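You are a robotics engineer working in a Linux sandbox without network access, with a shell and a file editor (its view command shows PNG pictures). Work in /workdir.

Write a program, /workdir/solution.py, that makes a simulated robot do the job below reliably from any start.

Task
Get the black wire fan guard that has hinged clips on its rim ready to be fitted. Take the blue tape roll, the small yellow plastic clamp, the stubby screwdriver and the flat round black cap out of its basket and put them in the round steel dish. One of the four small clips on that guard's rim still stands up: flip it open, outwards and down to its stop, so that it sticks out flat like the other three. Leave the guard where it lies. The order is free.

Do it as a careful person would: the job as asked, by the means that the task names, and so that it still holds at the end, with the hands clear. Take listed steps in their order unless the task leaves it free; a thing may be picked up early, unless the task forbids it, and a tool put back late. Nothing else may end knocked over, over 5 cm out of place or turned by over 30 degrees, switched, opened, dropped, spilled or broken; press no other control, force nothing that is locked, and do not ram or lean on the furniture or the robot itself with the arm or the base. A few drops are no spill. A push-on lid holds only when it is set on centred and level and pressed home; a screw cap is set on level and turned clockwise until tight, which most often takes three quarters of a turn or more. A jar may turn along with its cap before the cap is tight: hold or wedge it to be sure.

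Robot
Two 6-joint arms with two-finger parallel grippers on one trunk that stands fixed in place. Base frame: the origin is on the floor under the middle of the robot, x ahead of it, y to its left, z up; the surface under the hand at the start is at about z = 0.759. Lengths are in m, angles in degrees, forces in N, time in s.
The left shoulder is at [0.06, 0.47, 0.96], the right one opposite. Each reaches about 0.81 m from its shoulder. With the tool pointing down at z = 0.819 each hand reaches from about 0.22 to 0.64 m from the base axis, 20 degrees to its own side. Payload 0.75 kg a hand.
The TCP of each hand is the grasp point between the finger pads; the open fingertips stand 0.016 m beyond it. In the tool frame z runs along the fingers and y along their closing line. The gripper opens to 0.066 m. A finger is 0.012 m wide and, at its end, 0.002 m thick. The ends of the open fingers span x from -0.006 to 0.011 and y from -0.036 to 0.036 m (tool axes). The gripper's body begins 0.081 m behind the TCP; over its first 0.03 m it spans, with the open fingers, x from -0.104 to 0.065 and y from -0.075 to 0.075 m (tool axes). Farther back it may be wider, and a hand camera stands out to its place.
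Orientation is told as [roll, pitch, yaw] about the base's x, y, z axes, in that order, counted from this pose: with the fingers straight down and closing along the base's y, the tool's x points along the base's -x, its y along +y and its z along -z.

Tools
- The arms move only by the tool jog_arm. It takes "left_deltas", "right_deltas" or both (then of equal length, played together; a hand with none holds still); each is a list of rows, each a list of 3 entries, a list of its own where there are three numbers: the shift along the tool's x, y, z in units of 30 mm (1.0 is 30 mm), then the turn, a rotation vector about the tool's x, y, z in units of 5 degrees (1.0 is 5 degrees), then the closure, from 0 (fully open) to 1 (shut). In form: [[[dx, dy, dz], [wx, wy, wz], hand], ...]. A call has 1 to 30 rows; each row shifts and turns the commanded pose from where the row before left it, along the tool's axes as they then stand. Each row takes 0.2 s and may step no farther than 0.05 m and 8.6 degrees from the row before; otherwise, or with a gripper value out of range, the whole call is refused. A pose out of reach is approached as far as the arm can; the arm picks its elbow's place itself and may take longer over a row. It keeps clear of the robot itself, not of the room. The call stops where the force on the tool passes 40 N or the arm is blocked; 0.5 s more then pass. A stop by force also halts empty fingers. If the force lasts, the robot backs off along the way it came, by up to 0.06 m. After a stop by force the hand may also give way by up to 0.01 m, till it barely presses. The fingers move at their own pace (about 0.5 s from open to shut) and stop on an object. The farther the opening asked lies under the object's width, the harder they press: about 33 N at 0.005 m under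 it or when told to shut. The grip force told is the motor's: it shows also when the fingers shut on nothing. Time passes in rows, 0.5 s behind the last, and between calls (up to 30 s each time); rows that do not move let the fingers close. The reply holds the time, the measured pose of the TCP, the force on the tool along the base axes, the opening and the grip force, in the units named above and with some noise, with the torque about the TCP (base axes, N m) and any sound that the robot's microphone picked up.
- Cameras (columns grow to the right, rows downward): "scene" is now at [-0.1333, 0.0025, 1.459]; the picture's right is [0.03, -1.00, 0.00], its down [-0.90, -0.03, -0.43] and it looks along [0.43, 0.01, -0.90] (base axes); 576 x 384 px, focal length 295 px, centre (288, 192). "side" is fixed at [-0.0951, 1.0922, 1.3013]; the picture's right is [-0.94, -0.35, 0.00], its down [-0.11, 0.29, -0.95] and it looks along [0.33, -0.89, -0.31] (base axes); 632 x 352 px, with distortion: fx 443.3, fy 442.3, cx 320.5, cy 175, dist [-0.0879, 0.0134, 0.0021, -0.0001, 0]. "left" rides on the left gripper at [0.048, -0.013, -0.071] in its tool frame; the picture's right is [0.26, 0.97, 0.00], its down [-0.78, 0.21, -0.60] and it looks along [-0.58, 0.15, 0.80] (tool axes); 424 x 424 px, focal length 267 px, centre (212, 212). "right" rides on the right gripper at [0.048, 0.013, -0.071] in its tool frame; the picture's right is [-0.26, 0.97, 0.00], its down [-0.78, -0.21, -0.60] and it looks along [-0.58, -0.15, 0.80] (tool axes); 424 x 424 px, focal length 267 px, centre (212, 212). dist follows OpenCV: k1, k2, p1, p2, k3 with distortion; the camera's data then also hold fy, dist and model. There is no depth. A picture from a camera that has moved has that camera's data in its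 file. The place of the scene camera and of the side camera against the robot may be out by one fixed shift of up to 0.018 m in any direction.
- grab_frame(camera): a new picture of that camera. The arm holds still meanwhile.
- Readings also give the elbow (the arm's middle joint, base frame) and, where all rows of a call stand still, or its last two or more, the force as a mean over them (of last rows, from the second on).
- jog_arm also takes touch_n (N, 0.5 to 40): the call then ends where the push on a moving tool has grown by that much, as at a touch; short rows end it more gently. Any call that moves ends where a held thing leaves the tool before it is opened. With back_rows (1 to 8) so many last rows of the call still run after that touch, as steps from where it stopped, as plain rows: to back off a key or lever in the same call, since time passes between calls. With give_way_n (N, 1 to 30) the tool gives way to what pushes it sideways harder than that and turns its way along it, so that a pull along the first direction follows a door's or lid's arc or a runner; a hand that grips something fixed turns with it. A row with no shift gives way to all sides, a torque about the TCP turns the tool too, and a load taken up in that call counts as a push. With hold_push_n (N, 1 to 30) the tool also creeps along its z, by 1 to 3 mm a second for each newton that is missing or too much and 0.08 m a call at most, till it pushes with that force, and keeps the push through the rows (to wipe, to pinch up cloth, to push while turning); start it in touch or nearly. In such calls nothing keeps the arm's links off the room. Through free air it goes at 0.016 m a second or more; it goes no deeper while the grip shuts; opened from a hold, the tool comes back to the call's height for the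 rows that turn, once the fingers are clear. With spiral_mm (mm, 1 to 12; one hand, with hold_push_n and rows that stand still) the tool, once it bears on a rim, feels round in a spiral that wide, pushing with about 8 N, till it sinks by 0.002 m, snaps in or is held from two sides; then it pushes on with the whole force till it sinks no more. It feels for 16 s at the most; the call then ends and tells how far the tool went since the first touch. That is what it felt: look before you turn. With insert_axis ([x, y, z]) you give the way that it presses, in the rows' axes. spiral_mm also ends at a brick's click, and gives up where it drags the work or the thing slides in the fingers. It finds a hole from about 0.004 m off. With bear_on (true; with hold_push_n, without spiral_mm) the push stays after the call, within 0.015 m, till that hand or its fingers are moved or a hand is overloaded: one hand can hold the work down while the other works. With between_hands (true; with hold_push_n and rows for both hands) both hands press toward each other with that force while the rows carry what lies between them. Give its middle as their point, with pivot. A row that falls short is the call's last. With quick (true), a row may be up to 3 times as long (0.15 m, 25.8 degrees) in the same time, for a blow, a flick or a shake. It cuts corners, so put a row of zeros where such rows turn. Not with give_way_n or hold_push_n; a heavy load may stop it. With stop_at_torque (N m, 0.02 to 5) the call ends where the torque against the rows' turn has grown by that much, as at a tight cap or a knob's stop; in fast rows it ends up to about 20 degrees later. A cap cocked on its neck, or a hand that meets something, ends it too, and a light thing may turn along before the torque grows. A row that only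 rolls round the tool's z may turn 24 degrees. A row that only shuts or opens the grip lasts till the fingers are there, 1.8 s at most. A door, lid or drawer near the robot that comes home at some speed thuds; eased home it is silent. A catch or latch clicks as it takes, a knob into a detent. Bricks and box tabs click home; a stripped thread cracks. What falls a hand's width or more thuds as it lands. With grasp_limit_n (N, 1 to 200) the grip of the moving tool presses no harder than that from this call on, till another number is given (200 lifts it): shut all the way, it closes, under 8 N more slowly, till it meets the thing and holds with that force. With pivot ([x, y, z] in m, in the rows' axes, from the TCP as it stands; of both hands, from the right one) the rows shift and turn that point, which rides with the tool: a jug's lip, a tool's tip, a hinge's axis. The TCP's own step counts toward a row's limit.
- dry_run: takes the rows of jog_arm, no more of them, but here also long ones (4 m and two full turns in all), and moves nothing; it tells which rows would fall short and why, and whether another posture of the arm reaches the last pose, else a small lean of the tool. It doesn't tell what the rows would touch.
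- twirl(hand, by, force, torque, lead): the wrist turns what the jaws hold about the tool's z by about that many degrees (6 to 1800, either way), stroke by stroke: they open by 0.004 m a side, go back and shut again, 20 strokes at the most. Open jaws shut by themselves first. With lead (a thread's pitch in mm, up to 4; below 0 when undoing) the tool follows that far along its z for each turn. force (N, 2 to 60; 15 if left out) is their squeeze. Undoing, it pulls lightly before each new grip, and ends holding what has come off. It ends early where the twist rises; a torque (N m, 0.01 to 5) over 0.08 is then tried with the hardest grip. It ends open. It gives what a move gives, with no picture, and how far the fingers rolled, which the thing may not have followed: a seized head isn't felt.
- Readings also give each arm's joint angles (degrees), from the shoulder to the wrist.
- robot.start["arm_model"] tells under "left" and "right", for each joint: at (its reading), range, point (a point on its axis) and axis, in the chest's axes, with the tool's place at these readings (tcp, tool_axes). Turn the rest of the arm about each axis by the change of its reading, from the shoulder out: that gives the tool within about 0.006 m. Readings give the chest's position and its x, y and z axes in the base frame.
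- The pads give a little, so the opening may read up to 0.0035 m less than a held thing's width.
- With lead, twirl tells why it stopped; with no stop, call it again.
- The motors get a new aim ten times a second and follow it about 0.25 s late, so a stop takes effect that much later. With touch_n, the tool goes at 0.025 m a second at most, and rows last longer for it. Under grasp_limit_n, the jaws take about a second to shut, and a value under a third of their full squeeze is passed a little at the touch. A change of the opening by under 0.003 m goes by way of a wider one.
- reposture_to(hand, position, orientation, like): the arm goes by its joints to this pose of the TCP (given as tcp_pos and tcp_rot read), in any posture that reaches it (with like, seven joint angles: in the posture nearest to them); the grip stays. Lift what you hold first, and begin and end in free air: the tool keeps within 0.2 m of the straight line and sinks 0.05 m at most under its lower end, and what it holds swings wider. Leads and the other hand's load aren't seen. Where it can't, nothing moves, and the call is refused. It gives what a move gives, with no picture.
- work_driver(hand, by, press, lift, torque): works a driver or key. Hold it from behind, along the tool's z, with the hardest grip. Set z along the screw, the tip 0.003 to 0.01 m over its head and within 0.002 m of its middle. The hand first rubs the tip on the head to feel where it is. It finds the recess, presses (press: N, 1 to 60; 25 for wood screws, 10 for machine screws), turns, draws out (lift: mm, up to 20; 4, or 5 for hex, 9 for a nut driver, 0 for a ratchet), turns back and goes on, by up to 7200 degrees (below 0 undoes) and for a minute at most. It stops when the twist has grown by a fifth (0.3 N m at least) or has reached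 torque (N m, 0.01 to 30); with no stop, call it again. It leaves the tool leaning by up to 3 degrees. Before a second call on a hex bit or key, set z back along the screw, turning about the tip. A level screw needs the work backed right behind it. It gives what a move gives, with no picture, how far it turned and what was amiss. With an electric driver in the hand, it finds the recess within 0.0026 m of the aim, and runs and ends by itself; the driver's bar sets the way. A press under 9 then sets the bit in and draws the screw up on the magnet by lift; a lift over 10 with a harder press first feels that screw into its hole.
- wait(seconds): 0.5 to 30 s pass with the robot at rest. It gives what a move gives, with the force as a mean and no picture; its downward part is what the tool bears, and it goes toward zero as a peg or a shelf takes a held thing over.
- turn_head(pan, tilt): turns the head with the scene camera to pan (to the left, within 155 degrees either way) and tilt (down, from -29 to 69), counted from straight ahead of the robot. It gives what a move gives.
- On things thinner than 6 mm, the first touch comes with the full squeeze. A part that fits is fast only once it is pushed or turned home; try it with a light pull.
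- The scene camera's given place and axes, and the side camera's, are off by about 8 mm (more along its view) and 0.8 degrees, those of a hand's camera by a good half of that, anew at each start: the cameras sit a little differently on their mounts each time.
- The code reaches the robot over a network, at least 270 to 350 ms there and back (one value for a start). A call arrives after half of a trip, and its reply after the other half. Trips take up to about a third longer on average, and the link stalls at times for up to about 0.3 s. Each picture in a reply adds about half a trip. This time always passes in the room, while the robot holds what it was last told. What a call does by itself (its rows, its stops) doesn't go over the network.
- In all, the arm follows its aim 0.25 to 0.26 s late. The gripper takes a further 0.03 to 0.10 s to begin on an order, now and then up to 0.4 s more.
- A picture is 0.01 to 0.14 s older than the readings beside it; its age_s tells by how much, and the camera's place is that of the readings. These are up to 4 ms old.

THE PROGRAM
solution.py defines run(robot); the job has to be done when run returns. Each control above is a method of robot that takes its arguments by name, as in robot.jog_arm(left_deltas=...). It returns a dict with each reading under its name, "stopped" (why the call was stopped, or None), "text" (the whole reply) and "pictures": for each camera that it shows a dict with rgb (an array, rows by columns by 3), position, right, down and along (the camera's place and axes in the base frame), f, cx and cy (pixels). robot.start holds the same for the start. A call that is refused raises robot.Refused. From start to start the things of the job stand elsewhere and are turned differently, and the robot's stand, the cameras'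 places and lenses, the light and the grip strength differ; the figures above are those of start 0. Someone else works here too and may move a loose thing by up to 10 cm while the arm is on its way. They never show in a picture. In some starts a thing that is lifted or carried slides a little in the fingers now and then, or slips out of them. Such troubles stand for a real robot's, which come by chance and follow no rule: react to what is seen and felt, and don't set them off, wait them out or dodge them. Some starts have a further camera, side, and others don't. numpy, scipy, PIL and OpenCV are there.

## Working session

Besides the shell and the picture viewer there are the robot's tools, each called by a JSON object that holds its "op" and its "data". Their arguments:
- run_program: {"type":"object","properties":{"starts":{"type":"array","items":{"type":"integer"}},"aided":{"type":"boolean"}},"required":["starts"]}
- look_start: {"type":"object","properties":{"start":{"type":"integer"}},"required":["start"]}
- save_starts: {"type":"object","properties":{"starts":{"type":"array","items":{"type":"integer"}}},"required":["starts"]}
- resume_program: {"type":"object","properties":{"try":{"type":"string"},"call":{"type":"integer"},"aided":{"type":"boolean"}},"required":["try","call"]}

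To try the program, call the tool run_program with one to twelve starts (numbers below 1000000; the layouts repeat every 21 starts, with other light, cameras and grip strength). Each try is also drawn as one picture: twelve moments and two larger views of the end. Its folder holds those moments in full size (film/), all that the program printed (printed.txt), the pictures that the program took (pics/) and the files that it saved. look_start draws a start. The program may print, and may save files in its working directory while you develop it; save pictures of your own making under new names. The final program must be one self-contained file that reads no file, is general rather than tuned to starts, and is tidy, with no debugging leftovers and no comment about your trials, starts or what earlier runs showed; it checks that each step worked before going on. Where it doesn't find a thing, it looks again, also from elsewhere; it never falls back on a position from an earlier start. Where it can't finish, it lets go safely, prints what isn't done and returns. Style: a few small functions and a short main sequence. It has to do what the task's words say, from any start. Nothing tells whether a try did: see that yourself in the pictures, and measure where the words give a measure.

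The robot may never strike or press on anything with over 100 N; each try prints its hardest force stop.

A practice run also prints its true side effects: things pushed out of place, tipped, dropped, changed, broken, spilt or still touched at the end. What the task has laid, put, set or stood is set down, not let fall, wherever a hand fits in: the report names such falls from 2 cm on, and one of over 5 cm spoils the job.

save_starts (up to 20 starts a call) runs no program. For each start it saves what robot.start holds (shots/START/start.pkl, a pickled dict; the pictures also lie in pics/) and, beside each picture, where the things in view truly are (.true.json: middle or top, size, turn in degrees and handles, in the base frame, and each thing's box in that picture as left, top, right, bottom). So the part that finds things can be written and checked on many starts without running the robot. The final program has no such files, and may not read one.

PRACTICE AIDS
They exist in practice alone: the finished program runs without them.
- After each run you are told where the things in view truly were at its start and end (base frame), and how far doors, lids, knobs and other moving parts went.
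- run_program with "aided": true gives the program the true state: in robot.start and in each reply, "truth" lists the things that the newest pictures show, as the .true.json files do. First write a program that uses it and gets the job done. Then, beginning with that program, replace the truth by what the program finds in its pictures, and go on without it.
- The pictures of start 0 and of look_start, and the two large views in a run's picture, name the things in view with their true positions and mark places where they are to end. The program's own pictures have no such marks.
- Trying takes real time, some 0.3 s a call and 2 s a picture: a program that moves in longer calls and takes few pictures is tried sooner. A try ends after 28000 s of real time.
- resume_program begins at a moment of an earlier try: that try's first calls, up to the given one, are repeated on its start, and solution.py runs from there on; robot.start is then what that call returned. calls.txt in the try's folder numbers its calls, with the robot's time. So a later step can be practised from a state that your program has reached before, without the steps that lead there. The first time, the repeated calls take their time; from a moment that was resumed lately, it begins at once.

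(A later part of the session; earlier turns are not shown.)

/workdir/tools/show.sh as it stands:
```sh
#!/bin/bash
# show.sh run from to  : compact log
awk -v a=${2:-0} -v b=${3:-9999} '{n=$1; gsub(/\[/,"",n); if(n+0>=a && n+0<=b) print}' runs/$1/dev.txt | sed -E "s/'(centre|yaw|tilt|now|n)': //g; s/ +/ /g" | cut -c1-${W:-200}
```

{"op": "run_program", "data": {"starts": [6,16,20,4,9,18,43,45,49,52,55,57], "aided": true}}

```text
start 6: the program ran to its end; ended at 196 s after 109 calls; force stops 0; side effects: none; picture: runs/015_start6/film.png
truly, at the start (base frame, m): base cap middle [0.4, -0.12, 0.768], turned -90.0 degrees; steel parts dish middle [0.401, -0.419, 0.78], turned 49.0 degrees; plain yoke clamp middle [0.32, -0.12, 0.767], turned -45.0 degrees; insulating tape middle [0.31, -0.04, 0.773], turned -90.0 degrees; stubby screwdriver middle [0.39, -0.04, 0.779], turned 0.0 degrees; left front guard clip middle [0.327, -0.201, 0.815], turned to 0.0 degrees (shut 0.0, open 90.0); right back guard clip middle [0.418, 0.061, 0.797], turned to 90.0 degrees (shut 0.0, open 90.0); left back guard clip middle [0.25, 0.022, 0.797], turned to 90.0 degrees (shut 0.0, open 90.0); rear fan guard middle [0.36, -0.07, 0.784], turned 0.0 degrees; long self-tapping screw middle [0.629, -0.091, 0.763], turned -154.0 degrees; motor screw middle [0.669, -0.103, 0.763], turned 93.0 degrees; worn bearing middle [0.727, 0.092, 0.763], turned -90.0 degrees; front end shield middle [0.74, 0.001, 0.772], turned -38.0 degrees
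truly, at the end (base frame, m): base cap middle [0.432, -0.441, 0.777], turned -103.0 degrees; steel parts dish middle [0.402, -0.42, 0.78], turned 49.0 degrees; plain yoke clamp middle [0.379, -0.388, 0.777], turned -80.0 degrees; insulating tape middle [0.391, -0.441, 0.788], turned -70.0 degrees; stubby screwdriver middle [0.405, -0.396, 0.79], turned 176.0 degrees; left front guard clip middle [0.333, -0.21, 0.797], turned to 90.0 degrees (shut 0.0, open 90.0); meter switch middle [0.616, -0.61, 0.782], turned to 0.0 degrees (shut 0.0, open 90.0); motor cover middle [0.6, 0.749, 0.813], turned -90.0 degrees
truly, parts that move: left front guard clip turns from 0 (shut) to 90 (open) degrees: 0 at the start, 0 to 90 on the way, 90 at the end; right back guard clip turns from 0 (shut) to 90 (open) degrees: 90 at the start, 90 to 90 on the way, 90 at the end; left back guard clip turns from 0 (shut) to 90 (open) degrees: 90 at the start, 90 to 90 on the way, 90 at the end; meter switch turns from 0 (shut) to 90 (open) degrees: 0 at the start, 0 to 0 on the way, 0 at the end; right front guard clip turns from 0 (shut) to 90 (open) degrees: 90 at the start, 90 to 90 on the way, 90 at the end
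Done.

start 16: the program ran to its end; ended at 422 s after 220 calls; force stops 0; side effects: none; picture: runs/015_start16/film.png
truly, at the start (base frame, m): base cap middle [0.45, 0.13, 0.768], turned -90.0 degrees; steel parts dish middle [0.393, -0.161, 0.78], turned 166.0 degrees; plain yoke clamp middle [0.37, 0.13, 0.767], turned -45.0 degrees; insulating tape middle [0.36, 0.21, 0.773], turned -90.0 degrees; stubby screwdriver middle [0.44, 0.21, 0.779], turned 0.0 degrees; left front guard clip middle [0.377, 0.049, 0.815], turned to 0.0 degrees (shut 0.0, open 90.0); left back guard clip middle [0.3, 0.272, 0.797], turned to 90.0 degrees (shut 0.0, open 90.0); rear fan guard middle [0.41, 0.18, 0.784], turned 0.0 degrees; right back guard clip middle [0.468, 0.311, 0.797], turned to 90.0 degrees (shut 0.0, open 90.0); right front guard clip middle [0.549, 0.145, 0.797], turned to 90.0 degrees (shut 0.0, open 90.0)
truly, at the end (base frame, m): base cap middle [0.364, -0.18, 0.777], turned -119.0 degrees; steel parts dish middle [0.393, -0.16, 0.78], turned 164.0 degrees; plain yoke clamp middle [0.426, -0.131, 0.777], turned -107.0 degrees; insulating tape middle [0.402, -0.185, 0.788], turned -121.0 degrees; stubby screwdriver middle [0.4, -0.136, 0.791], turned 12.0 degrees; left front guard clip middle [0.382, 0.042, 0.797], turned to 90.0 degrees (shut 0.0, open 90.0); left back guard clip middle [0.3, 0.27, 0.797], turned to 90.0 degrees (shut 0.0, open 90.0); right back guard clip middle [0.466, 0.314, 0.797], turned to 90.0 degrees (shut 0.0, open 90.0); rear fan guard middle [0.412, 0.182, 0.784], turned 2.0 degrees; fan propeller middle [0.632, -0.651, 0.778], turned -90.0 degrees
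truly, parts that move: left front guard clip turns from 0 (shut) to 90 (open) degrees: 0 at the start, 0 to 90 on the way, 90 at the end; left back guard clip turns from 0 (shut) to 90 (open) degrees: 90 at the start, 90 to 90 on the way, 90 at the end; right back guard clip turns from 0 (shut) to 90 (open) degrees: 90 at the start, 90 to 90 on the way, 90 at the end; right front guard clip turns from 0 (shut) to 90 (open) degrees: 90 at the start, 90 to 90 on the way, 90 at the end; meter switch turns from 0 (shut) to 90 (open) degrees: 0 at the start, 0 to 0 on the way, 0 at the end
Trouble: the left arm stopped: stopped in row 3 (left hand): the held thing left the tool; the commanded pose is now the measured one
Done.

start 20: the program ran to its end; ended at 347 s after 174 calls; force stops 1, the hardest at 40 N; side effects: none; picture: runs/015_start20/film.png
truly, at the start (base frame, m): base cap middle [0.45, 0.18, 0.768], turned -90.0 degrees; steel parts dish middle [0.39, -0.05, 0.78], turned -20.0 degrees; plain yoke clamp middle [0.37, 0.18, 0.767], turned -45.0 degrees; insulating tape middle [0.36, 0.26, 0.773], turned -90.0 degrees; stubby screwdriver middle [0.44, 0.26, 0.779], turned 0.0 degrees; left front guard clip middle [0.377, 0.099, 0.815], turned to 0.0 degrees (shut 0.0, open 90.0); right back guard clip middle [0.468, 0.361, 0.797], turned to 90.0 degrees (shut 0.0, open 90.0); left back guard clip middle [0.3, 0.322, 0.797], turned to 90.0 degrees (shut 0.0, open 90.0); rear fan guard middle [0.41, 0.23, 0.784], turned 0.0 degrees; right front guard clip middle [0.549, 0.195, 0.797], turned to 90.0 degrees (shut 0.0, open 90.0); motor screw middle [0.719, 0.197, 0.763], turned 93.0 degrees
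truly, at the end (base frame, m): base cap middle [0.384, -0.02, 0.777], turned -75.0 degrees; steel parts dish middle [0.39, -0.05, 0.78], turned -19.0 degrees; plain yoke clamp middle [0.389, -0.092, 0.778], turned -63.0 degrees; insulating tape middle [0.418, -0.039, 0.788], turned -120.0 degrees; stubby screwdriver middle [0.367, -0.066, 0.786], turned 132.0 degrees; left front guard clip middle [0.38, 0.075, 0.797], turned to 90.0 degrees (shut 0.0, open 90.0); right back guard clip middle [0.413, 0.358, 0.797], turned to 90.0 degrees (shut 0.0, open 90.0); left back guard clip middle [0.258, 0.284, 0.797], turned to 90.0 degrees (shut 0.0, open 90.0); rear fan guard middle [0.384, 0.218, 0.784], turned 12.0 degrees; fan propeller middle [0.632, -0.601, 0.778], turned -90.0 degrees; right front guard clip middle [0.527, 0.214, 0.797], turned to 90.0 degrees (shut 0.0, open 90.0)
truly, parts that move: left front guard clip turns from 0 (shut) to 90 (open) degrees: 0 at the start, 0 to 90 on the way, 90 at the end; right back guard clip turns from 0 (shut) to 90 (open) degrees: 90 at the start, 90 to 90 on the way, 90 at the end; left back guard clip turns from 0 (shut) to 90 (open) degrees: 90 at the start, 90 to 90 on the way, 90 at the end; right front guard clip turns from 0 (shut) to 90 (open) degrees: 90 at the start, 90 to 90 on the way, 90 at the end; meter switch turns from 0 (shut) to 90 (open) degrees: 0 at the start, 0 to 0 on the way, 0 at the end
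Trouble: a pose is out of the left arm's reach
Trouble: the left arm stopped: stopped in row 22 (left hand): the force on the tool passed its limit at 40 N (the readings are from after the stop); the commanded pose is now the measured one
Done.

start 4: the program ran to its end; ended at 363 s after 194 calls; force stops 0; side effects: none; picture: runs/015_start4/film.png
truly, at the start (base frame, m): base cap middle [0.4, 0.18, 0.768], turned -90.0 degrees; steel parts dish middle [0.29, -0.135, 0.78], turned -178.0 degrees; plain yoke clamp middle [0.32, 0.18, 0.767], turned -45.0 degrees; insulating tape middle [0.31, 0.26, 0.773], turned -90.0 degrees; stubby screwdriver middle [0.39, 0.26, 0.779], turned 0.0 degrees; left front guard clip middle [0.327, 0.099, 0.815], turned to 0.0 degrees (shut 0.0, open 90.0); right back guard clip middle [0.418, 0.361, 0.797], turned to 90.0 degrees (shut 0.0, open 90.0); left back guard clip middle [0.251, 0.322, 0.797], turned to 90.0 degrees (shut 0.0, open 90.0); rear fan guard middle [0.36, 0.23, 0.784], turned 0.0 degrees; right front guard clip middle [0.499, 0.195, 0.797], turned to 90.0 degrees (shut 0.0, open 90.0); long self-tapping screw middle [0.629, 0.209, 0.763], turned -154.0 degrees; worn bearing middle [0.727, 0.392, 0.763], turned -90.0 degrees
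truly, at the end (base frame, m): base cap middle [0.325, -0.128, 0.777], turned -88.0 degrees; steel parts dish middle [0.29, -0.135, 0.78], turned -178.0 degrees; plain yoke clamp middle [0.249, -0.139, 0.777], turned -97.0 degrees; insulating tape middle [0.302, -0.155, 0.788], turned -53.0 degrees; stubby screwdriver middle [0.269, -0.123, 0.79], turned -117.0 degrees; left front guard clip middle [0.336, 0.088, 0.797], turned to 90.0 degrees (shut 0.0, open 90.0); left back guard clip middle [0.243, 0.312, 0.797], turned to 90.0 degrees (shut 0.0, open 90.0); right back guard clip middle [0.407, 0.364, 0.797], turned to 90.0 degrees (shut 0.0, open 90.0); rear fan guard middle [0.359, 0.23, 0.784], turned 5.0 degrees; fan propeller middle [0.582, -0.601, 0.778], turned -90.0 degrees; right front guard clip middle [0.501, 0.206, 0.797], turned to 90.0 degrees (shut 0.0, open 90.0)
truly, parts that move: left front guard clip turns from 0 (shut) to 90 (open) degrees: 0 at the start, 0 to 90 on the way, 90 at the end; right back guard clip turns from 0 (shut) to 90 (open) degrees: 90 at the start, 90 to 90 on the way, 90 at the end; left back guard clip turns from 0 (shut) to 90 (open) degrees: 90 at the start, 90 to 90 on the way, 90 at the end; right front guard clip turns from 0 (shut) to 90 (open) degrees: 90 at the start, 90 to 90 on the way, 90 at the end; meter switch turns from 0 (shut) to 90 (open) degrees: 0 at the start, 0 to 0 on the way, 0 at the end
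Done.

start 9: the program ran to its end; ended at 411 s after 210 calls; force stops 0; side effects: none; picture: runs/015_start9/film.png
truly, at the start (base frame, m): base cap middle [0.45, 0.13, 0.768], turned -90.0 degrees; steel parts dish middle [0.471, -0.093, 0.78], turned 120.0 degrees; plain yoke clamp middle [0.37, 0.13, 0.767], turned -45.0 degrees; insulating tape middle [0.36, 0.21, 0.773], turned -90.0 degrees; stubby screwdriver middle [0.44, 0.21, 0.779], turned 0.0 degrees; left front guard clip middle [0.377, 0.049, 0.815], turned to 0.0 degrees (shut 0.0, open 90.0); right back guard clip middle [0.468, 0.311, 0.797], turned to 90.0 degrees (shut 0.0, open 90.0); left back guard clip middle [0.301, 0.272, 0.797], turned to 90.0 degrees (shut 0.0, open 90.0); rear fan guard middle [0.41, 0.18, 0.784], turned 0.0 degrees; right front guard clip middle [0.549, 0.145, 0.797], turned to 90.0 degrees (shut 0.0, open 90.0)
truly, at the end (base frame, m): base cap middle [0.499, -0.077, 0.777], turned -102.0 degrees; steel parts dish middle [0.471, -0.093, 0.78], turned 120.0 degrees; plain yoke clamp middle [0.436, -0.115, 0.777], turned -60.0 degrees; insulating tape middle [0.489, -0.11, 0.788], turned -149.0 degrees; stubby screwdriver middle [0.445, -0.09, 0.79], turned -103.0 degrees; left front guard clip middle [0.378, 0.041, 0.797], turned to 90.0 degrees (shut 0.0, open 90.0); left back guard clip middle [0.299, 0.27, 0.797], turned to 90.0 degrees (shut 0.0, open 90.0); right back guard clip middle [0.466, 0.312, 0.797], turned to 90.0 degrees (shut 0.0, open 90.0); fan propeller middle [0.632, -0.651, 0.778], turned -90.0 degrees; rear fan guard middle [0.41, 0.181, 0.784], turned 1.0 degrees
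truly, parts that move: left front guard clip turns from 0 (shut) to 90 (open) degrees: 0 at the start, 0 to 90 on the way, 90 at the end; right back guard clip turns from 0 (shut) to 90 (open) degrees: 90 at the start, 90 to 90 on the way, 90 at the end; left back guard clip turns from 0 (shut) to 90 (open) degrees: 90 at the start, 90 to 90 on the way, 90 at the end; right front guard clip turns from 0 (shut) to 90 (open) degrees: 90 at the start, 90 to 90 on the way, 90 at the end
Done.

start 18: the program ran to its end; ended at 343 s after 172 calls; force stops 0; side effects: none; picture: runs/015_start18/film.png
truly, at the start (base frame, m): base cap middle [0.45, 0.08, 0.768], turned -90.0 degrees; steel parts dish middle [0.358, -0.114, 0.78], turned -96.0 degrees; plain yoke clamp middle [0.37, 0.08, 0.767], turned -45.0 degrees; insulating tape middle [0.36, 0.16, 0.773], turned -90.0 degrees; stubby screwdriver middle [0.44, 0.16, 0.779], turned 0.0 degrees; left front guard clip middle [0.377, -0.001, 0.815], turned to 0.0 degrees (shut 0.0, open 90.0); left back guard clip middle [0.3, 0.222, 0.797], turned to 90.0 degrees (shut 0.0, open 90.0); right back guard clip middle [0.468, 0.261, 0.797], turned to 90.0 degrees (shut 0.0, open 90.0); rear fan guard middle [0.41, 0.13, 0.784], turned 0.0 degrees; right front guard clip middle [0.549, 0.095, 0.797], turned to 90.0 degrees (shut 0.0, open 90.0)
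truly, at the end (base frame, m): base cap middle [0.371, -0.08, 0.777], turned -87.0 degrees; steel parts dish middle [0.358, -0.113, 0.78], turned -97.0 degrees; plain yoke clamp middle [0.346, -0.15, 0.777], turned 146.0 degrees; insulating tape middle [0.381, -0.101, 0.789], turned -59.0 degrees; stubby screwdriver middle [0.336, -0.127, 0.79], turned -76.0 degrees; left front guard clip middle [0.38, -0.01, 0.797], turned to 90.0 degrees (shut 0.0, open 90.0); left back guard clip middle [0.296, 0.218, 0.797], turned to 90.0 degrees (shut 0.0, open 90.0); right back guard clip middle [0.462, 0.263, 0.797], turned to 90.0 degrees (shut 0.0, open 90.0)
truly, parts that move: left front guard clip turns from 0 (shut) to 90 (open) degrees: 0 at the start, 0 to 90 on the way, 90 at the end; left back guard clip turns from 0 (shut) to 90 (open) degrees: 90 at the start, 90 to 90 on the way, 90 at the end; right back guard clip turns from 0 (shut) to 90 (open) degrees: 90 at the start, 90 to 90 on the way, 90 at the end; right front guard clip turns from 0 (shut) to 90 (open) degrees: 90 at the start, 90 to 90 on the way, 90 at the end; meter switch turns from 0 (shut) to 90 (open) degrees: 0 at the start, 0 to 0 on the way, 0 at the end
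Trouble: the fingers do not get down beside the tape roll
Done.

start 43: the program ran to its end; ended at 407 s after 207 calls; force stops 0; side effects: none; picture: runs/015_start43/film.png
truly, at the start (base frame, m): base cap middle [0.45, 0.13, 0.768], turned -90.0 degrees; steel parts dish middle [0.38, -0.127, 0.78], turned 98.0 degrees; plain yoke clamp middle [0.37, 0.13, 0.767], turned -45.0 degrees; insulating tape middle [0.36, 0.21, 0.773], turned -90.0 degrees; stubby screwdriver middle [0.44, 0.21, 0.779], turned 0.0 degrees; left front guard clip middle [0.377, 0.049, 0.815], turned to 0.0 degrees (shut 0.0, open 90.0); left back guard clip middle [0.3, 0.272, 0.797], turned to 90.0 degrees (shut 0.0, open 90.0); rear fan guard middle [0.41, 0.18, 0.784], turned 0.0 degrees; right back guard clip middle [0.468, 0.311, 0.797], turned to 90.0 degrees (shut 0.0, open 90.0); right front guard clip middle [0.549, 0.145, 0.797], turned to 90.0 degrees (shut 0.0, open 90.0)
truly, at the end (base frame, m): base cap middle [0.354, -0.145, 0.777], turned -137.0 degrees; steel parts dish middle [0.38, -0.126, 0.78], turned 97.0 degrees; plain yoke clamp middle [0.409, -0.099, 0.777], turned -105.0 degrees; insulating tape middle [0.395, -0.144, 0.788], turned -121.0 degrees; stubby screwdriver middle [0.386, -0.093, 0.79], turned 0.0 degrees; left front guard clip middle [0.377, 0.04, 0.797], turned to 90.0 degrees (shut 0.0, open 90.0); left back guard clip middle [0.3, 0.27, 0.797], turned to 90.0 degrees (shut 0.0, open 90.0); right back guard clip middle [0.468, 0.31, 0.797], turned to 90.0 degrees (shut 0.0, open 90.0); rear fan guard middle [0.411, 0.179, 0.784], turned 0.0 degrees; fan propeller middle [0.632, -0.651, 0.778], turned -90.0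 degrees
truly, parts that move: left front guard clip turns from 0 (shut) to 90 (open) degrees: 0 at the start, 0 to 90 on the way, 90 at the end; left back guard clip turns from 0 (shut) to 90 (open) degrees: 90 at the start, 90 to 90 on the way, 90 at the end; right back guard clip turns from 0 (shut) to 90 (open) degrees: 90 at the start, 90 to 90 on the way, 90 at the end; right front guard clip turns from 0 (shut) to 90 (open) degrees: 90 at the start, 90 to 90 on the way, 90 at the end; meter switch turns from 0 (shut) to 90 (open) degrees: 0 at the start, 0 to 0 on the way, 0 at the end
Done.

start 45: the program ran to its end; ended at 388 s after 210 calls; force stops 0; side effects: none; picture: runs/015_start45/film.png
truly, at the start (base frame, m): base cap middle [0.45, 0.13, 0.768], turned -90.0 degrees; steel parts dish middle [0.417, -0.213, 0.78], turned -43.0 degrees; plain yoke clamp middle [0.37, 0.13, 0.767], turned -45.0 degrees; insulating tape middle [0.36, 0.21, 0.773], turned -90.0 degrees; stubby screwdriver middle [0.44, 0.21, 0.779], turned 0.0 degrees; left front guard clip middle [0.377, 0.049, 0.815], turned to 0.0 degrees (shut 0.0, open 90.0); right back guard clip middle [0.468, 0.311, 0.797], turned to 90.0 degrees (shut 0.0, open 90.0); left back guard clip middle [0.301, 0.272, 0.797], turned to 90.0 degrees (shut 0.0, open 90.0); rear fan guard middle [0.41, 0.18, 0.784], turned 0.0 degrees
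truly, at the end (base frame, m): base cap middle [0.393, -0.237, 0.777], turned -105.0 degrees; steel parts dish middle [0.417, -0.213, 0.78], turned -43.0 degrees; plain yoke clamp middle [0.448, -0.186, 0.777], turned -88.0 degrees; insulating tape middle [0.434, -0.234, 0.788], turned -148.0 degrees; stubby screwdriver middle [0.423, -0.183, 0.79], turned 1.0 degrees; left front guard clip middle [0.379, 0.041, 0.797], turned to 90.0 degrees (shut 0.0, open 90.0); left back guard clip middle [0.297, 0.269, 0.797], turned to 90.0 degrees (shut 0.0, open 90.0); right back guard clip middle [0.464, 0.312, 0.797], turned to 90.0 degrees (shut 0.0, open 90.0); rear fan guard middle [0.409, 0.181, 0.784], turned 2.0 degrees; fan propeller middle [0.632, -0.651, 0.778], turned -90.0 degrees
truly, parts that move: left front guard clip turns from 0 (shut) to 90 (open) degrees: 0 at the start, 0 to 90 on the way, 90 at the end; right back guard clip turns from 0 (shut) to 90 (open) degrees: 90 at the start, 90 to 90 on the way, 90 at the end; left back guard clip turns from 0 (shut) to 90 (open) degrees: 90 at the start, 90 to 90 on the way, 90 at the end; right front guard clip turns from 0 (shut) to 90 (open) degrees: 90 at the start, 90 to 90 on the way, 90 at the end; meter switch turns from 0 (shut) to 90 (open) degrees: 0 at the start, 0 to 0 on the way, 0 at the end
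Done.

start 49: the program ran to its end; ended at 394 s after 214 calls; force stops 0; side effects: none; picture: runs/015_start49/film.png
truly, at the start (base frame, m): base cap middle [0.4, 0.13, 0.768], turned -90.0 degrees; steel parts dish middle [0.343, -0.149, 0.78], turned -112.0 degrees; plain yoke clamp middle [0.32, 0.13, 0.767], turned -45.0 degrees; insulating tape middle [0.31, 0.21, 0.773], turned -90.0 degrees; stubby screwdriver middle [0.39, 0.21, 0.779], turned 0.0 degrees; left front guard clip middle [0.327, 0.049, 0.815], turned to 0.0 degrees (shut 0.0, open 90.0); left back guard clip middle [0.25, 0.272, 0.797], turned to 90.0 degrees (shut 0.0, open 90.0); rear fan guard middle [0.36, 0.18, 0.784], turned 0.0 degrees; right front guard clip middle [0.499, 0.145, 0.797], turned to 90.0 degrees (shut 0.0, open 90.0); right back guard clip middle [0.418, 0.311, 0.797], turned to 90.0 degrees (shut 0.0, open 90.0); long self-tapping screw middle [0.629, 0.16, 0.763], turned -154.0 degrees
truly, at the end (base frame, m): base cap middle [0.346, -0.119, 0.777], turned -75.0 degrees; steel parts dish middle [0.343, -0.149, 0.78], turned -112.0 degrees; plain yoke clamp middle [0.334, -0.194, 0.776], turned -137.0 degrees; insulating tape middle [0.372, -0.151, 0.788], turned -149.0 degrees; stubby screwdriver middle [0.322, -0.169, 0.79], turned -59.0 degrees; left front guard clip middle [0.327, 0.041, 0.797], turned to 90.0 degrees (shut 0.0, open 90.0); left back guard clip middle [0.25, 0.271, 0.797], turned to 90.0 degrees (shut 0.0, open 90.0); right back guard clip middle [0.418, 0.311, 0.797], turned to 90.0 degrees (shut 0.0, open 90.0); fan propeller middle [0.582, -0.651, 0.778], turned -90.0 degrees; rear fan guard middle [0.361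, 0.18, 0.784], turned 0.0 degrees; meter switch middle [0.616, -0.36, 0.782], turned to 0.0 degrees (shut 0.0, open 90.0)
truly, parts that move: left front guard clip turns from 0 (shut) to 90 (open) degrees: 0 at the start, 0 to 90 on the way, 90 at the end; left back guard clip turns from 0 (shut) to 90 (open) degrees: 90 at the start, 90 to 90 on the way, 90 at the end; right front guard clip turns from 0 (shut) to 90 (open) degrees: 90 at the start, 90 to 90 on the way, 90 at the end; right back guard clip turns from 0 (shut) to 90 (open) degrees: 90 at the start, 90 to 90 on the way, 90 at the end; meter switch turns from 0 (shut) to 90 (open) degrees: 0 at the start, 0 to 0 on the way, 0 at the end
Done.

start 52: the program ran to its end; ended at 340 s after 171 calls; force stops 0; side effects: none; picture: runs/015_start52/film.png
truly, at the start (base frame, m): base cap middle [0.45, 0.13, 0.768], turned -90.0 degrees; steel parts dish middle [0.379, -0.132, 0.78], turned -131.0 degrees; plain yoke clamp middle [0.37, 0.13, 0.767], turned -45.0 degrees; insulating tape middle [0.36, 0.21, 0.773], turned -90.0 degrees; stubby screwdriver middle [0.44, 0.21, 0.779], turned 0.0 degrees; left front guard clip middle [0.377, 0.049, 0.815], turned to 0.0 degrees (shut 0.0, open 90.0); left back guard clip middle [0.301, 0.272, 0.797], turned to 90.0 degrees (shut 0.0, open 90.0); rear fan guard middle [0.41, 0.18, 0.784], turned 0.0 degrees; right back guard clip middle [0.468, 0.311, 0.797], turned to 90.0 degrees (shut 0.0, open 90.0); right front guard clip middle [0.549, 0.145, 0.797], turned to 90.0 degrees (shut 0.0, open 90.0)
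truly, at the end (base frame, m): base cap middle [0.381, -0.1, 0.777], turned -154.0 degrees; steel parts dish middle [0.381, -0.131, 0.78], turned -134.0 degrees; plain yoke clamp middle [0.373, -0.168, 0.776], turned -137.0 degrees; insulating tape middle [0.355, -0.121, 0.788], turned -86.0 degrees; stubby screwdriver middle [0.404, -0.154, 0.789], turned -134.0 degrees; left front guard clip middle [0.375, 0.041, 0.797], turned to 90.0 degrees (shut 0.0, open 90.0); left back guard clip middle [0.301, 0.272, 0.797], turned to 90.0 degrees (shut 0.0, open 90.0); right back guard clip middle [0.469, 0.31, 0.797], turned to 90.0 degrees (shut 0.0, open 90.0); rear fan guard middle [0.41, 0.18, 0.784], turned 0.0 degrees; fan propeller middle [0.632, -0.651, 0.778], turned -90.0 degrees
truly, parts that move: left front guard clip turns from 0 (shut) to 90 (open) degrees: 0 at the start, 0 to 90 on the way, 90 at the end; left back guard clip turns from 0 (shut) to 90 (open) degrees: 90 at the start, 90 to 90 on the way, 90 at the end; right back guard clip turns from 0 (shut) to 90 (open) degrees: 90 at the start, 90 to 90 on the way, 90 at the end; right front guard clip turns from 0 (shut) to 90 (open) degrees: 90 at the start, 90 to 90 on the way, 90 at the end; meter switch turns from 0 (shut) to 90 (open) degrees: 0 at the start, 0 to 0 on the way, 0 at the end
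Done.

start 55: the program ran to its end; ended at 471 s after 235 calls; force stops 0; side effects: none; picture: runs/015_start55/film.png
truly, at the start (base frame, m): base cap middle [0.4, 0.18, 0.768], turned -90.0 degrees; steel parts dish middle [0.429, -0.068, 0.78], turned -2.0 degrees; plain yoke clamp middle [0.32, 0.18, 0.767], turned -45.0 degrees; insulating tape middle [0.31, 0.26, 0.773], turned -90.0 degrees; stubby screwdriver middle [0.39, 0.26, 0.779], turned 0.0 degrees; left front guard clip middle [0.327, 0.099, 0.815], turned to 0.0 degrees (shut 0.0, open 90.0); right back guard clip middle [0.418, 0.361, 0.797], turned to 90.0 degrees (shut 0.0, open 90.0); right front guard clip middle [0.499, 0.195, 0.797], turned to 90.0 degrees (shut 0.0, open 90.0); rear fan guard middle [0.36, 0.23, 0.784], turned 0.0 degrees; left back guard clip middle [0.251, 0.322, 0.797], turned to 90.0 degrees (shut 0.0, open 90.0); worn bearing middle [0.727, 0.392, 0.763], turned -90.0 degrees; front end shield middle [0.74, 0.301, 0.772], turned -38.0 degrees; meter switch middle [0.616, -0.31, 0.782], turned to 0.0 degrees (shut 0.0, open 90.0)
truly, at the end (base frame, m): base cap middle [0.456, -0.092, 0.777], turned -149.0 degrees; steel parts dish middle [0.429, -0.068, 0.78], turned -3.0 degrees; plain yoke clamp middle [0.401, -0.038, 0.777], turned -62.0 degrees; insulating tape middle [0.414, -0.088, 0.788], turned -176.0 degrees; stubby screwdriver middle [0.425, -0.036, 0.79], turned -178.0 degrees; left front guard clip middle [0.328, 0.092, 0.797], turned to 90.0 degrees (shut 0.0, open 90.0); left back guard clip middle [0.251, 0.322, 0.797], turned to 90.0 degrees (shut 0.0, open 90.0); right back guard clip middle [0.418, 0.363,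 0.797], turned to 90.0 degrees (shut 0.0, open 90.0); fan propeller middle [0.582, -0.601, 0.778], turned -90.0 degrees; rear fan guard middle [0.361, 0.232, 0.784], turned 0.0 degrees; right front guard clip middle [0.5, 0.198, 0.797], turned to 90.0 degrees (shut 0.0, open 90.0); meter switch middle [0.616, -0.31, 0.782], turned to 0.0 degrees (shut 0.0, open 90.0)
truly, parts that move: left front guard clip turns from 0 (shut) to 90 (open) degrees: 0 at the start, 0 to 90 on the way, 90 at the end; right back guard clip turns from 0 (shut) to 90 (open) degrees: 90 at the start, 90 to 90 on the way, 90 at the end; right front guard clip turns from 0 (shut) to 90 (open) degrees: 90 at the start, 90 to 90 on the way, 90 at the end; left back guard clip turns from 0 (shut) to 90 (open) degrees: 90 at the start, 90 to 90 on the way, 90 at the end; meter switch turns from 0 (shut) to 90 (open) degrees: 0 at the start, 0 to 0 on the way, 0 at the end
Trouble: the stubby screwdriver is not where it was
Trouble: the tape roll does not get down
Done.

start 57: the program ran to its end; ended at 465 s after 252 calls; force stops 0; side effects: none; picture: runs/015_start57/film.png
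truly, at the start (base frame, m): base cap middle [0.45, 0.13, 0.768], turned -90.0 degrees; steel parts dish middle [0.431, -0.13, 0.78], turned -75.0 degrees; plain yoke clamp middle [0.37, 0.13, 0.767], turned -45.0 degrees; insulating tape middle [0.36, 0.21, 0.773], turned -90.0 degrees; stubby screwdriver middle [0.44, 0.21, 0.779], turned 0.0 degrees; left front guard clip middle [0.377, 0.049, 0.815], turned to 0.0 degrees (shut 0.0, open 90.0); right back guard clip middle [0.468, 0.311, 0.797], turned to 90.0 degrees (shut 0.0, open 90.0); left back guard clip middle [0.301, 0.272, 0.797], turned to 90.0 degrees (shut 0.0, open 90.0); rear fan guard middle [0.41, 0.18, 0.784], turned 0.0 degrees; right front guard clip middle [0.549, 0.145, 0.797], turned to 90.0 degrees (shut 0.0, open 90.0); long self-tapping screw middle [0.679, 0.159, 0.763], turned -154.0 degrees; motor screw middle [0.719, 0.147, 0.763], turned 93.0 degrees; worn bearing middle [0.777, 0.342, 0.763], turned -90.0 degrees; front end shield middle [0.79, 0.251, 0.772], turned -38.0 degrees
truly, at the end (base frame, m): base cap middle [0.432, -0.164, 0.777], turned -66.0 degrees; steel parts dish middle [0.431, -0.13, 0.78], turned -75.0 degrees; plain yoke clamp middle [0.431, -0.09, 0.777], turned -105.0 degrees; insulating tape middle [0.453, -0.135, 0.788], turned -100.0 degrees; stubby screwdriver middle [0.415, -0.104, 0.79], turned 42.0 degrees; left front guard clip middle [0.374, 0.047, 0.797], turned to 90.0 degrees (shut 0.0, open 90.0); left back guard clip middle [0.31, 0.281, 0.797], turned to 90.0 degrees (shut 0.0, open 90.0); right back guard clip middle [0.479, 0.312, 0.797], turned to 90.0 degrees (shut 0.0, open 90.0); rear fan guard middle [0.415, 0.185, 0.784],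 turned -3.0 degrees
truly, parts that move: left front guard clip turns from 0 (shut) to 90 (open) degrees: 0 at the start, 0 to 90 on the way, 90 at the end; right back guard clip turns from 0 (shut) to 90 (open) degrees: 90 at the start, 90 to 90 on the way, 90 at the end; left back guard clip turns from 0 (shut) to 90 (open) degrees: 90 at the start, 90 to 90 on the way, 90 at the end; right front guard clip turns from 0 (shut) to 90 (open) degrees: 90 at the start, 90 to 90 on the way, 90 at the end; meter switch turns from 0 (shut) to 90 (open) degrees: 0 at the start, 0 to 0 on the way, 0 at the end
Trouble: the right arm stopped: stopped in row 10 (right hand): the held thing left the tool; the commanded pose is now the measured one
Done.
```

```bash
cd /workdir; grep -n -E "PRINT|STOPPED|CAL|CHART" runs/015_start20/dev.txt | cut -c1-220; W=190 tools/show.sh 015_start20 0 60
```

```text
5:[4 9s] CHART True (0.3217 0.5265) [0.41  0.238] [ 0.388 -0.042] {'centre': [0.41, 0.23, 0.784], 'yaw': 0.0, 'tilt': 0, 'n': 4} {'centre': [0.39, -0.05, 0.78], 'yaw': -20.0, 'tilt': 0, 'n': 4}
14:[8 17s] CAL right [ 0.0537  0.0079 -0.0752] [-8.5781  1.7683] [-0.024   0.0295 -0.0044]
30:[15 34s] CAL left [ 0.0491 -0.0099 -0.0666] [ 0.0556 -2.8683] [-0.0111  0.0026  0.0025]
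122:[87 172s] PRINT Trouble: a pose is out of the left arm's reach
131:[95 191s] STOPPED stopped in row 22 (left hand): the force on the tool passed its limit at 40 N (the readings are from after the stop); the commanded pose is now the measured one | time_s: 191.3;left_tcp_pos: [0.4622
132:[95 191s] PRINT Trouble: the left arm stopped: stopped in row 22 (left hand): the force on the tool passed its limit at 40 N (the readings are from after the stop); the commanded pose is now the measured one
153:[113 223s] CHART True (0.3148 0.5255) [0.384 0.226] [ 0.394 -0.042] {'centre': [0.384, 0.218, 0.784], 'yaw': 12.0, 'tilt': 0, 'n': 113} {'centre': [0.39, -0.05, 0.78], 'yaw': -19.0, 'tilt': 0, 'n': 113}
162:[117 231s] CAL right [ 0.0537  0.0079 -0.0752] [-8.7635  1.8831] [-0.0257  0.0297 -0.0038]
178:[124 248s] CAL left [ 0.0491 -0.0099 -0.0666] [ 0.2361 -3.8654] [-0.0174  0.0083  0.0009]
240:[174 347s] PRINT Done.
[1 3s] mv l [0.28 0.52 0.979 0. 0. ] err [-0.7 -0.9 4. ] [0.1 1. ] gap 0.066 0.1 F (10.7 0.9 4.3) elb 125
[2 7s] mv r [ 0.28 -0.52 0.979 0. 0. ] err [-1.1 0.6 -1.9] [-0.1 0. ] gap 0.066 0.2 F (-8.3 3.3 -1.9) elb 126
[4 9s] dish ([ 0.388 -0.042] 0.5265) [ 38. -42.] {[0.39, -0.05, 0.78], -20.0, 0, 4}
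[4 9s] clips [257. 141. 67. 347.]
[4 9s] CHART True (0.3217 0.5265) [0.41 0.238] [ 0.388 -0.042] {[0.41, 0.23, 0.784], 0.0, 0, 4} {[0.39, -0.05, 0.78], -20.0, 0, 4}
[5 15s] mv r [0.237 0.037 0.92 0.862 0. ] err [ 0. -4.1 -8.2] [ 0. -0.7] gap 0.066 0.0 F (-7.8 -23.3 -4.6) elb 53
[7 17s] mv r [ 0.356 -0.016 0.9 1.362 0. ] err [ 0.7 0.6 -1.5] [ 0.2 -0.3] gap 0.066 0.1 F (-14.3 -20.3 -3.5) elb 51
[8 17s] rings 195 [-28.3619 -41.8775 -25.7992 -26.0842 1.6298]
[8 17s] rings 448 [ -1.3546 -47.2604 -16.1794 -30.4077 -6.0599]
[8 17s] rings 449 [-29.7077 -29.1812 -17.981 -6.5075 -4.4417]
[8 17s] rings 448 [-0.0183 -0.0968 -0.0199 -0.0299 -0.0292]
[8 17s] rings 449 [ 30.2727 -29.1765 12.0132 -12.5034 -4.4412]
[8 17s] rings 448 [ 0.0015 -0.1012 -0.0138 -0.0339 -0.0298]
[8 17s] CAL right [ 0.0537 0.0079 -0.0752] [-8.5781 1.7683] [-0.024 0.0295 -0.0044]
[9 22s] mv r [ 0.37 -0.065 0.9 0.917 0. ] err [-1.3 1.6 -1.8] [ 0. -0.] gap 0.066 0.0 F (15.0 18.4 0.0) elb 69
[10 22s] dish ([ 0.379 -0.042] 0.5716) [-9. 0.] {[0.39, -0.05, 0.78], -20.0, 0, 10}
[10 22s] seek black cap [ 0.379 -0.042 0. ] 0.064 -> ([ 0.409 -0.01 0. ] 0.0401) {[0.45, 0.18, 0.768], -90.0, 2, 10}
[10 22s] seek yellow clamp [ 0.379 -0.042 0. ] 0.064 -> ([ 0.317 -0.056 0. ] 0.0) {[0.37, 0.18, 0.767], -45.0, 3, 10}
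[10 22s] seek stubby screwdriver [ 0.379 -0.042 0. ] 0.064 -> ([ 0.341 -0.008 5.7596] 0.162) {[0.44, 0.26, 0.779], 0.0, 0, 10}
[10 22s] seek tape roll [ 0.379 -0.042 0. ] 0.064 -> ([ 0.333 -0.016 0. ] 0.0451) {[0.36, 0.26, 0.773], -90.0, 2, 10}
[11 27s] mv r [ 0.28 -0.52 0.979 -0. 0. ] err [-3.3 2.3 -0.9] [ 0. -0.1] gap 0.066 0.1 F (-9.0 4.8 -5.0) elb 120
[12 30s] mv l [ 0.388 0.28 0.96 -1.085 0. ] err [-0.4 2.3 -7.1] [-0.1 -0.7] gap 0.066 0.1 F (-12.6 7.2 -3.2) elb 99
[14 34s] mv l [ 0.369 0.242 0.94 -0.085 0. ] err [-0.1 -1.1 -1.3] [ 0.2 -0.3] gap 0.066 0.1 F (-0.2 2.5 3.5) elb 99
[15 34s] rings 374 [ 0.7805 69.5006 30.688 -17.3952 2.4499]
[15 34s] rings 375 [ 0.19 0.4377 0.2009 -0.0446 0.0254]
[15 34s] rings 375 [-58.8133 10.0236 -7.0265 -23.3907 2.475 ]
[15 34s] rings 375 [-0.2131 -0.08 -0.0818 -0.0494 0.0005]
[15 34s] rings 375 [ 0.9579 9.873 2.8642 -1.4281 2.4695]
[15 34s] rings 375 [ 0.0137 0.0674 0.0257 -0.0119 0.006 ]
[15 34s] CAL left [ 0.0491 -0.0099 -0.0666] [ 0.0556 -2.8683] [-0.0111 0.0026 0.0025]
[15 34s] seek tape roll [0.41 0.238 0. ] 0.16 -> ([0.36 0.264 0. ] 0.7793) {[0.36, 0.26, 0.773], -90.0, 2, 15}
[15 34s] seek stubby screwdriver [0.41 0.238 0. ] 0.16 -> ([0.4216 0.2676 0.05 ] 0.8256) {[0.44, 0.26, 0.779], 0.0, 0, 15}
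[15 34s] seek yellow clamp [0.41 0.238 0. ] 0.16 -> ([0.3724 0.1852 5.5478] 0.8257) {[0.37, 0.18, 0.767], -45.0, 3, 15}
[15 34s] seek black cap [0.41 0.238 0. ] 0.16 -> ([0.4512 0.1908 0. ] 0.6416) {[0.45, 0.18, 0.768], -90.0, 2, 15}
[16 40s] mv l [ 0.345 0.133 0.857 -0.755 0. ] err [2.5 2.7 1.3] [-0.1 -0. ] gap 0.066 0.0 F (-9.0 11.5 1.5) elb 90
[17 40s] rings 93 [ 12.1121 -11.5639 3.8028 4.7793 -1.3145]
[17 40s] mark 258.3178 2.2918 0.9126 {[0.377, 0.099, 0.815], 0.0, 17}
[18 43s] mv l [0.387 0.125 0.836 6.056 0. ] err [-2.1 -0.9 -1.9] [-0.1 -0.1] gap 0.0 23.2 F (0.4 -0.9 4.9) elb 81
[19 44s] mv l [0.387 0.125 0.819 6.056 0. ] err [ 1.3 -0.4 -0.1] [ 0.2 -0. ] gap 0.0 23.1 F (2.2 -2.5 4.9) elb 81
[20 49s] mv l [0.38 0.091 0.793 6.056 0. ] err [ 0.1 -1.5 2.3] [0.1 0.2] gap 0.0 22.9 F (4.0 -3.4 5.9) elb 76
[21 51s] mv l [ 0.38 0.09 0.852 -0.225 0.004] err [-1.3 -0.2 -1.9] [-0.1 0.2] gap 0.0 22.5 F (-0.8 2.5 -8.4) elb 73
[22 53s] mv l [ 0.347 0.133 0.857 -0.753 0. ] err [ 0.7 -0.3 2.3] [0.3 0.1] gap 0.0658 0.0 F (11.8 -14.8 -2.9) elb 89
[23 53s] rings 94 [ 2.0445 -3.5366 -0.1535 1.7923 0.7648]
[23 53s] mark 258.0313 92.8192 0.8698 {[0.374, 0.092, 0.797], 90.0, 23}
[23 53s] CLIP {[0.374, 0.092, 0.797], 90.0, 23} {[0.411, 0.23, 0.784], -1.0, 0, 23}
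[23 53s] PLAN black cap (left (0.0 0.2) [0.4512 0.1908 4.7124] [ 0.375 -0.0106 11.2574]) (0.4879 0.5661 0.4551)
[24 57s] mv l [ 0.451 0.203 0.83 -1.571 0.2 ] err [-0.8 -0.7 0.4] [-0.2 0.2] gap 0.0658 0.1 F (-15.5 8.0 0.1) elb 89
[25 57s] seek black cap [0.4512 0.1908 4.7124] 0.05 -> ([0.454 0.1856 4.7124] 0.6293) {[0.45, 0.179, 0.768], -91.0, 2, 25}
[26 59s] mv l [0.454 0.186 0.802 4.712 0.2 ] err [ 0.4 -0. -1.1] [-0.3 0. ] gap 0.0658 0.0 F (-13.1 8.5 3.4) elb 86
[27 60s] mv l [0.454 0.186 0.788 4.712 0.2 ] err [ 0.3 -0.8 0.9] [0.2 0.1] gap 0.0658 0.1 F (3.5 -1.5 4.6) elb 87
[28 62s] mv l [0.454 0.186 0.776 4.712 0.2 ] err [ 0.1 -0.4 0.6] [0. 0.1] gap 0.0658 0.1 F (4.0 -2.5 4.8) elb 87
[29 63s] mv l [0.454 0.186 0.77 4.712 0.2 ] err [ 0. -0.5 0.7] [0. 0.1] gap 0.0658 0.1 F (3.7 -1.8 4.7) elb 87
[30 65s] mv l [0.454 0.186 0.766 4.712 0.2 ] err [ 0.1 -0.3 2.2] [-0.1 0. ] gap 0.0655 0.1 F (-5.1 2.9 7.3) elb 87
[31 66s] mv l [0.454 0.186 0.762 4.712 0.2 ] err [ 0.7 -0.6 5.7] [0. 0.1] gap 0.0655 0.1 F (-3.2 2.1 11.5) elb 87
[32 67s] mv l [0.454 0.186 0.768 4.712 0.2 ] err [-0.6 0.2 0.6] [0. 0.] gap 0.0658 0.0 F (12.2 -9.1 -6.2) elb 88
[32 67s] lower left 1.7
[33 69s] grip left 0.0 0.0481
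[34 71s] mv l [ 0.454 0.187 0.842 -1.57 0.196] err [-0.5 -1.6 0. ] [-0.2 0.1] gap 0.0481 33.0 F (1.2 -0.5 -8.5) elb 85
[35 74s] mv l [ 0.375 -0.011 0.842 -1.309 0.2 ] err [ 2.3 3.3 -3.5] [ 0.2 -0.7] gap 0.0481 33.1 F (-15.0 20.1 -0.2) elb 58
[36 74s] dish ([ 0.395 -0.046] 0.6834) [16. -4.] {[0.39, -0.05, 0.78], -20.0, 0, 36}
[37 76s] mv l [ 0.391 -0.015 0.81 11.257 0.2 ] err [ 1.8 -2.3 -0.1] [0.1 0.3] gap 0.0481 32.8 F (-15.2 20.5 1.2) elb 53
[38 78s] mv l [ 0.391 -0.015 0.796 11.257 0.2 ] err [-0. 0.1 0.1] [ 0.1 -0. ] gap 0.0481 32.8 F (1.1 -2.6 5.1) elb 54
[39 79s] mv l [ 0.391 -0.015 0.784 11.257 0.2 ] err [-0.8 -0.2 0.9] [-0.1 0.1] gap 0.0481 33.0 F (2.9 -3.6 5.1) elb 55
[40 80s] mv l [ 0.391 -0.015 0.778 11.257 0.2 ] err [-0.4 0.9 0.6] [-0.1 -0.2] gap 0.0481 33.2 F (-12.1 15.6 3.8) elb 55
[41 82s] mv l [ 0.391 -0.015 0.774 11.257 0.2 ] err [ 0.7 -0.1 3.7] [-0.1 0.3] gap 0.0481 32.6 F (8.5 -7.4 9.0) elb 55
[42 83s] mv l [ 0.391 -0.015 0.778 11.257 0.2 ] err [-1. 0.5 -0.3] [-0.1 -0.4] gap 0.0481 32.7 F (-14.6 21.4 3.0) elb 54
[42 83s] lower left 3.7
[43 84s] grip left 0.0551 0.055
[44 86s] mv l [ 0.39 -0.015 0.83 -1.31 0.194] err [-0.7 1.3 -3.4] [-0.1 -0.3] gap 0.055 0.1 F (1.3 -2.8 -7.3) elb 52
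[45 91s] mv l [0.28 0.52 0.979 0. 0. ] err [-1.3 -1.9 3.7] [-0.1 1.3] gap 0.066 0.0 F (0.2 -1.0 -9.3) elb 125
[46 95s] mv r [ 0.377 -0.069 0.9 0.902 0. ] err [ 0.5 -4.2 -5.8] [-0.3 -0.8] gap 0.066 0.0 F (-13.5 -15.3 -2.5) elb 69
[47 95s] dish ([ 0.378 -0.042] 0.5552) [-17. 4.] {[0.39, -0.05, 0.78], -19.0, 0, 47}
[47 95s] seek black cap [ 0.378 -0.042 0. ] 0.064 -> ([ 0.3768 -0.0132 0. ] 0.5191) {[0.387, -0.021, 0.777], -76.0, 0, 47}
[47 95s] PLAN yellow clamp (left (0.0 0.4) [0.3724 0.1852 5.5478] [ 0.3782 -0.0842 5.2068]) (1.2819 1.9295 1.7345)
[48 100s] mv r [ 0.28 -0.52 0.979 -0. 0. ] err [2.1 1.4 1.4] [0.3 0.8] gap 0.066 0.1 F (2.9 0.7 -8.5) elb 119
[49 104s] mv l [ 0.355 0.201 0.83 -0.735 0.4 ] err [-1.7 2.5 -4.7] [ 0.3 -1.3] gap 0.066 0.1 F (-8.8 8.8 3.8) elb 123
[50 104s] seek yellow clamp [0.3724 0.1852 5.5478] 0.05 -> ([0.3764 0.186 5.5478] 0.9007) {[0.37, 0.18, 0.767], -46.0, 3, 50}
[51 106s] mv l [0.376 0.186 0.802 5.548 0.4 ] err [-0.8 1.7 -2.1] [-0.1 -0.3] gap 0.0319 0.1 F (-8.5 7.5 4.8) elb 119
[52 108s] mv l [0.376 0.186 0.788 5.548 0.4 ] err [0.4 0.1 0.1] [-0. 0.] gap 0.0319 0.2 F (1.9 -0.2 5.7) elb 119
[53 110s] mv l [0.376 0.186 0.776 5.548 0.4 ] err [ 0. -0.4 -0.1] [0.1 0.1] gap 0.0319 0.2 F (0.8 -0.8 5.6) elb 119
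[54 111s] mv l [0.376 0.186 0.77 5.548 0.4 ] err [0.5 0.1 0.5] [0. 0.2] gap 0.0319 0.1 F (3.2 -2.7 5.9) elb 119
[55 112s] mv l [0.376 0.186 0.766 5.548 0.4 ] err [ 2.9 -1.9 3.6] [0.1 0.6] gap 0.0319 0.1 F (-7.4 9.0 9.5) elb 119
[56 113s] mv l [0.376 0.186 0.77 5.548 0.4 ] err [ 0.7 -0.5 1.9] [0.1 0.2] gap 0.0319 0.1 F (9.4 -8.9 -8.1) elb 119
[56 113s] lower left 3.6
[57 115s] grip left 0.0 0.0127
[58 117s] mv l [ 0.377 0.185 0.833 -0.735 0.404] err [-0.7 -0.3 1.7] [-0. 0.2] gap 0.0127 33.6 F (-1.6 0.1 -8.8) elb 117
[59 120s] mv l [ 0.378 -0.084 0.833 -1.076 0.4 ] err [ 2.2 1.4 -5.8] [ 0.1 -0.3] gap 0.0127 33.1 F (-13.9 25.4 0.5) elb 48
[60 120s] dish ([ 0.391 -0.044] 0.7142) [13. -2.] {[0.39, -0.05, 0.78], -19.0, 0, 60}
```

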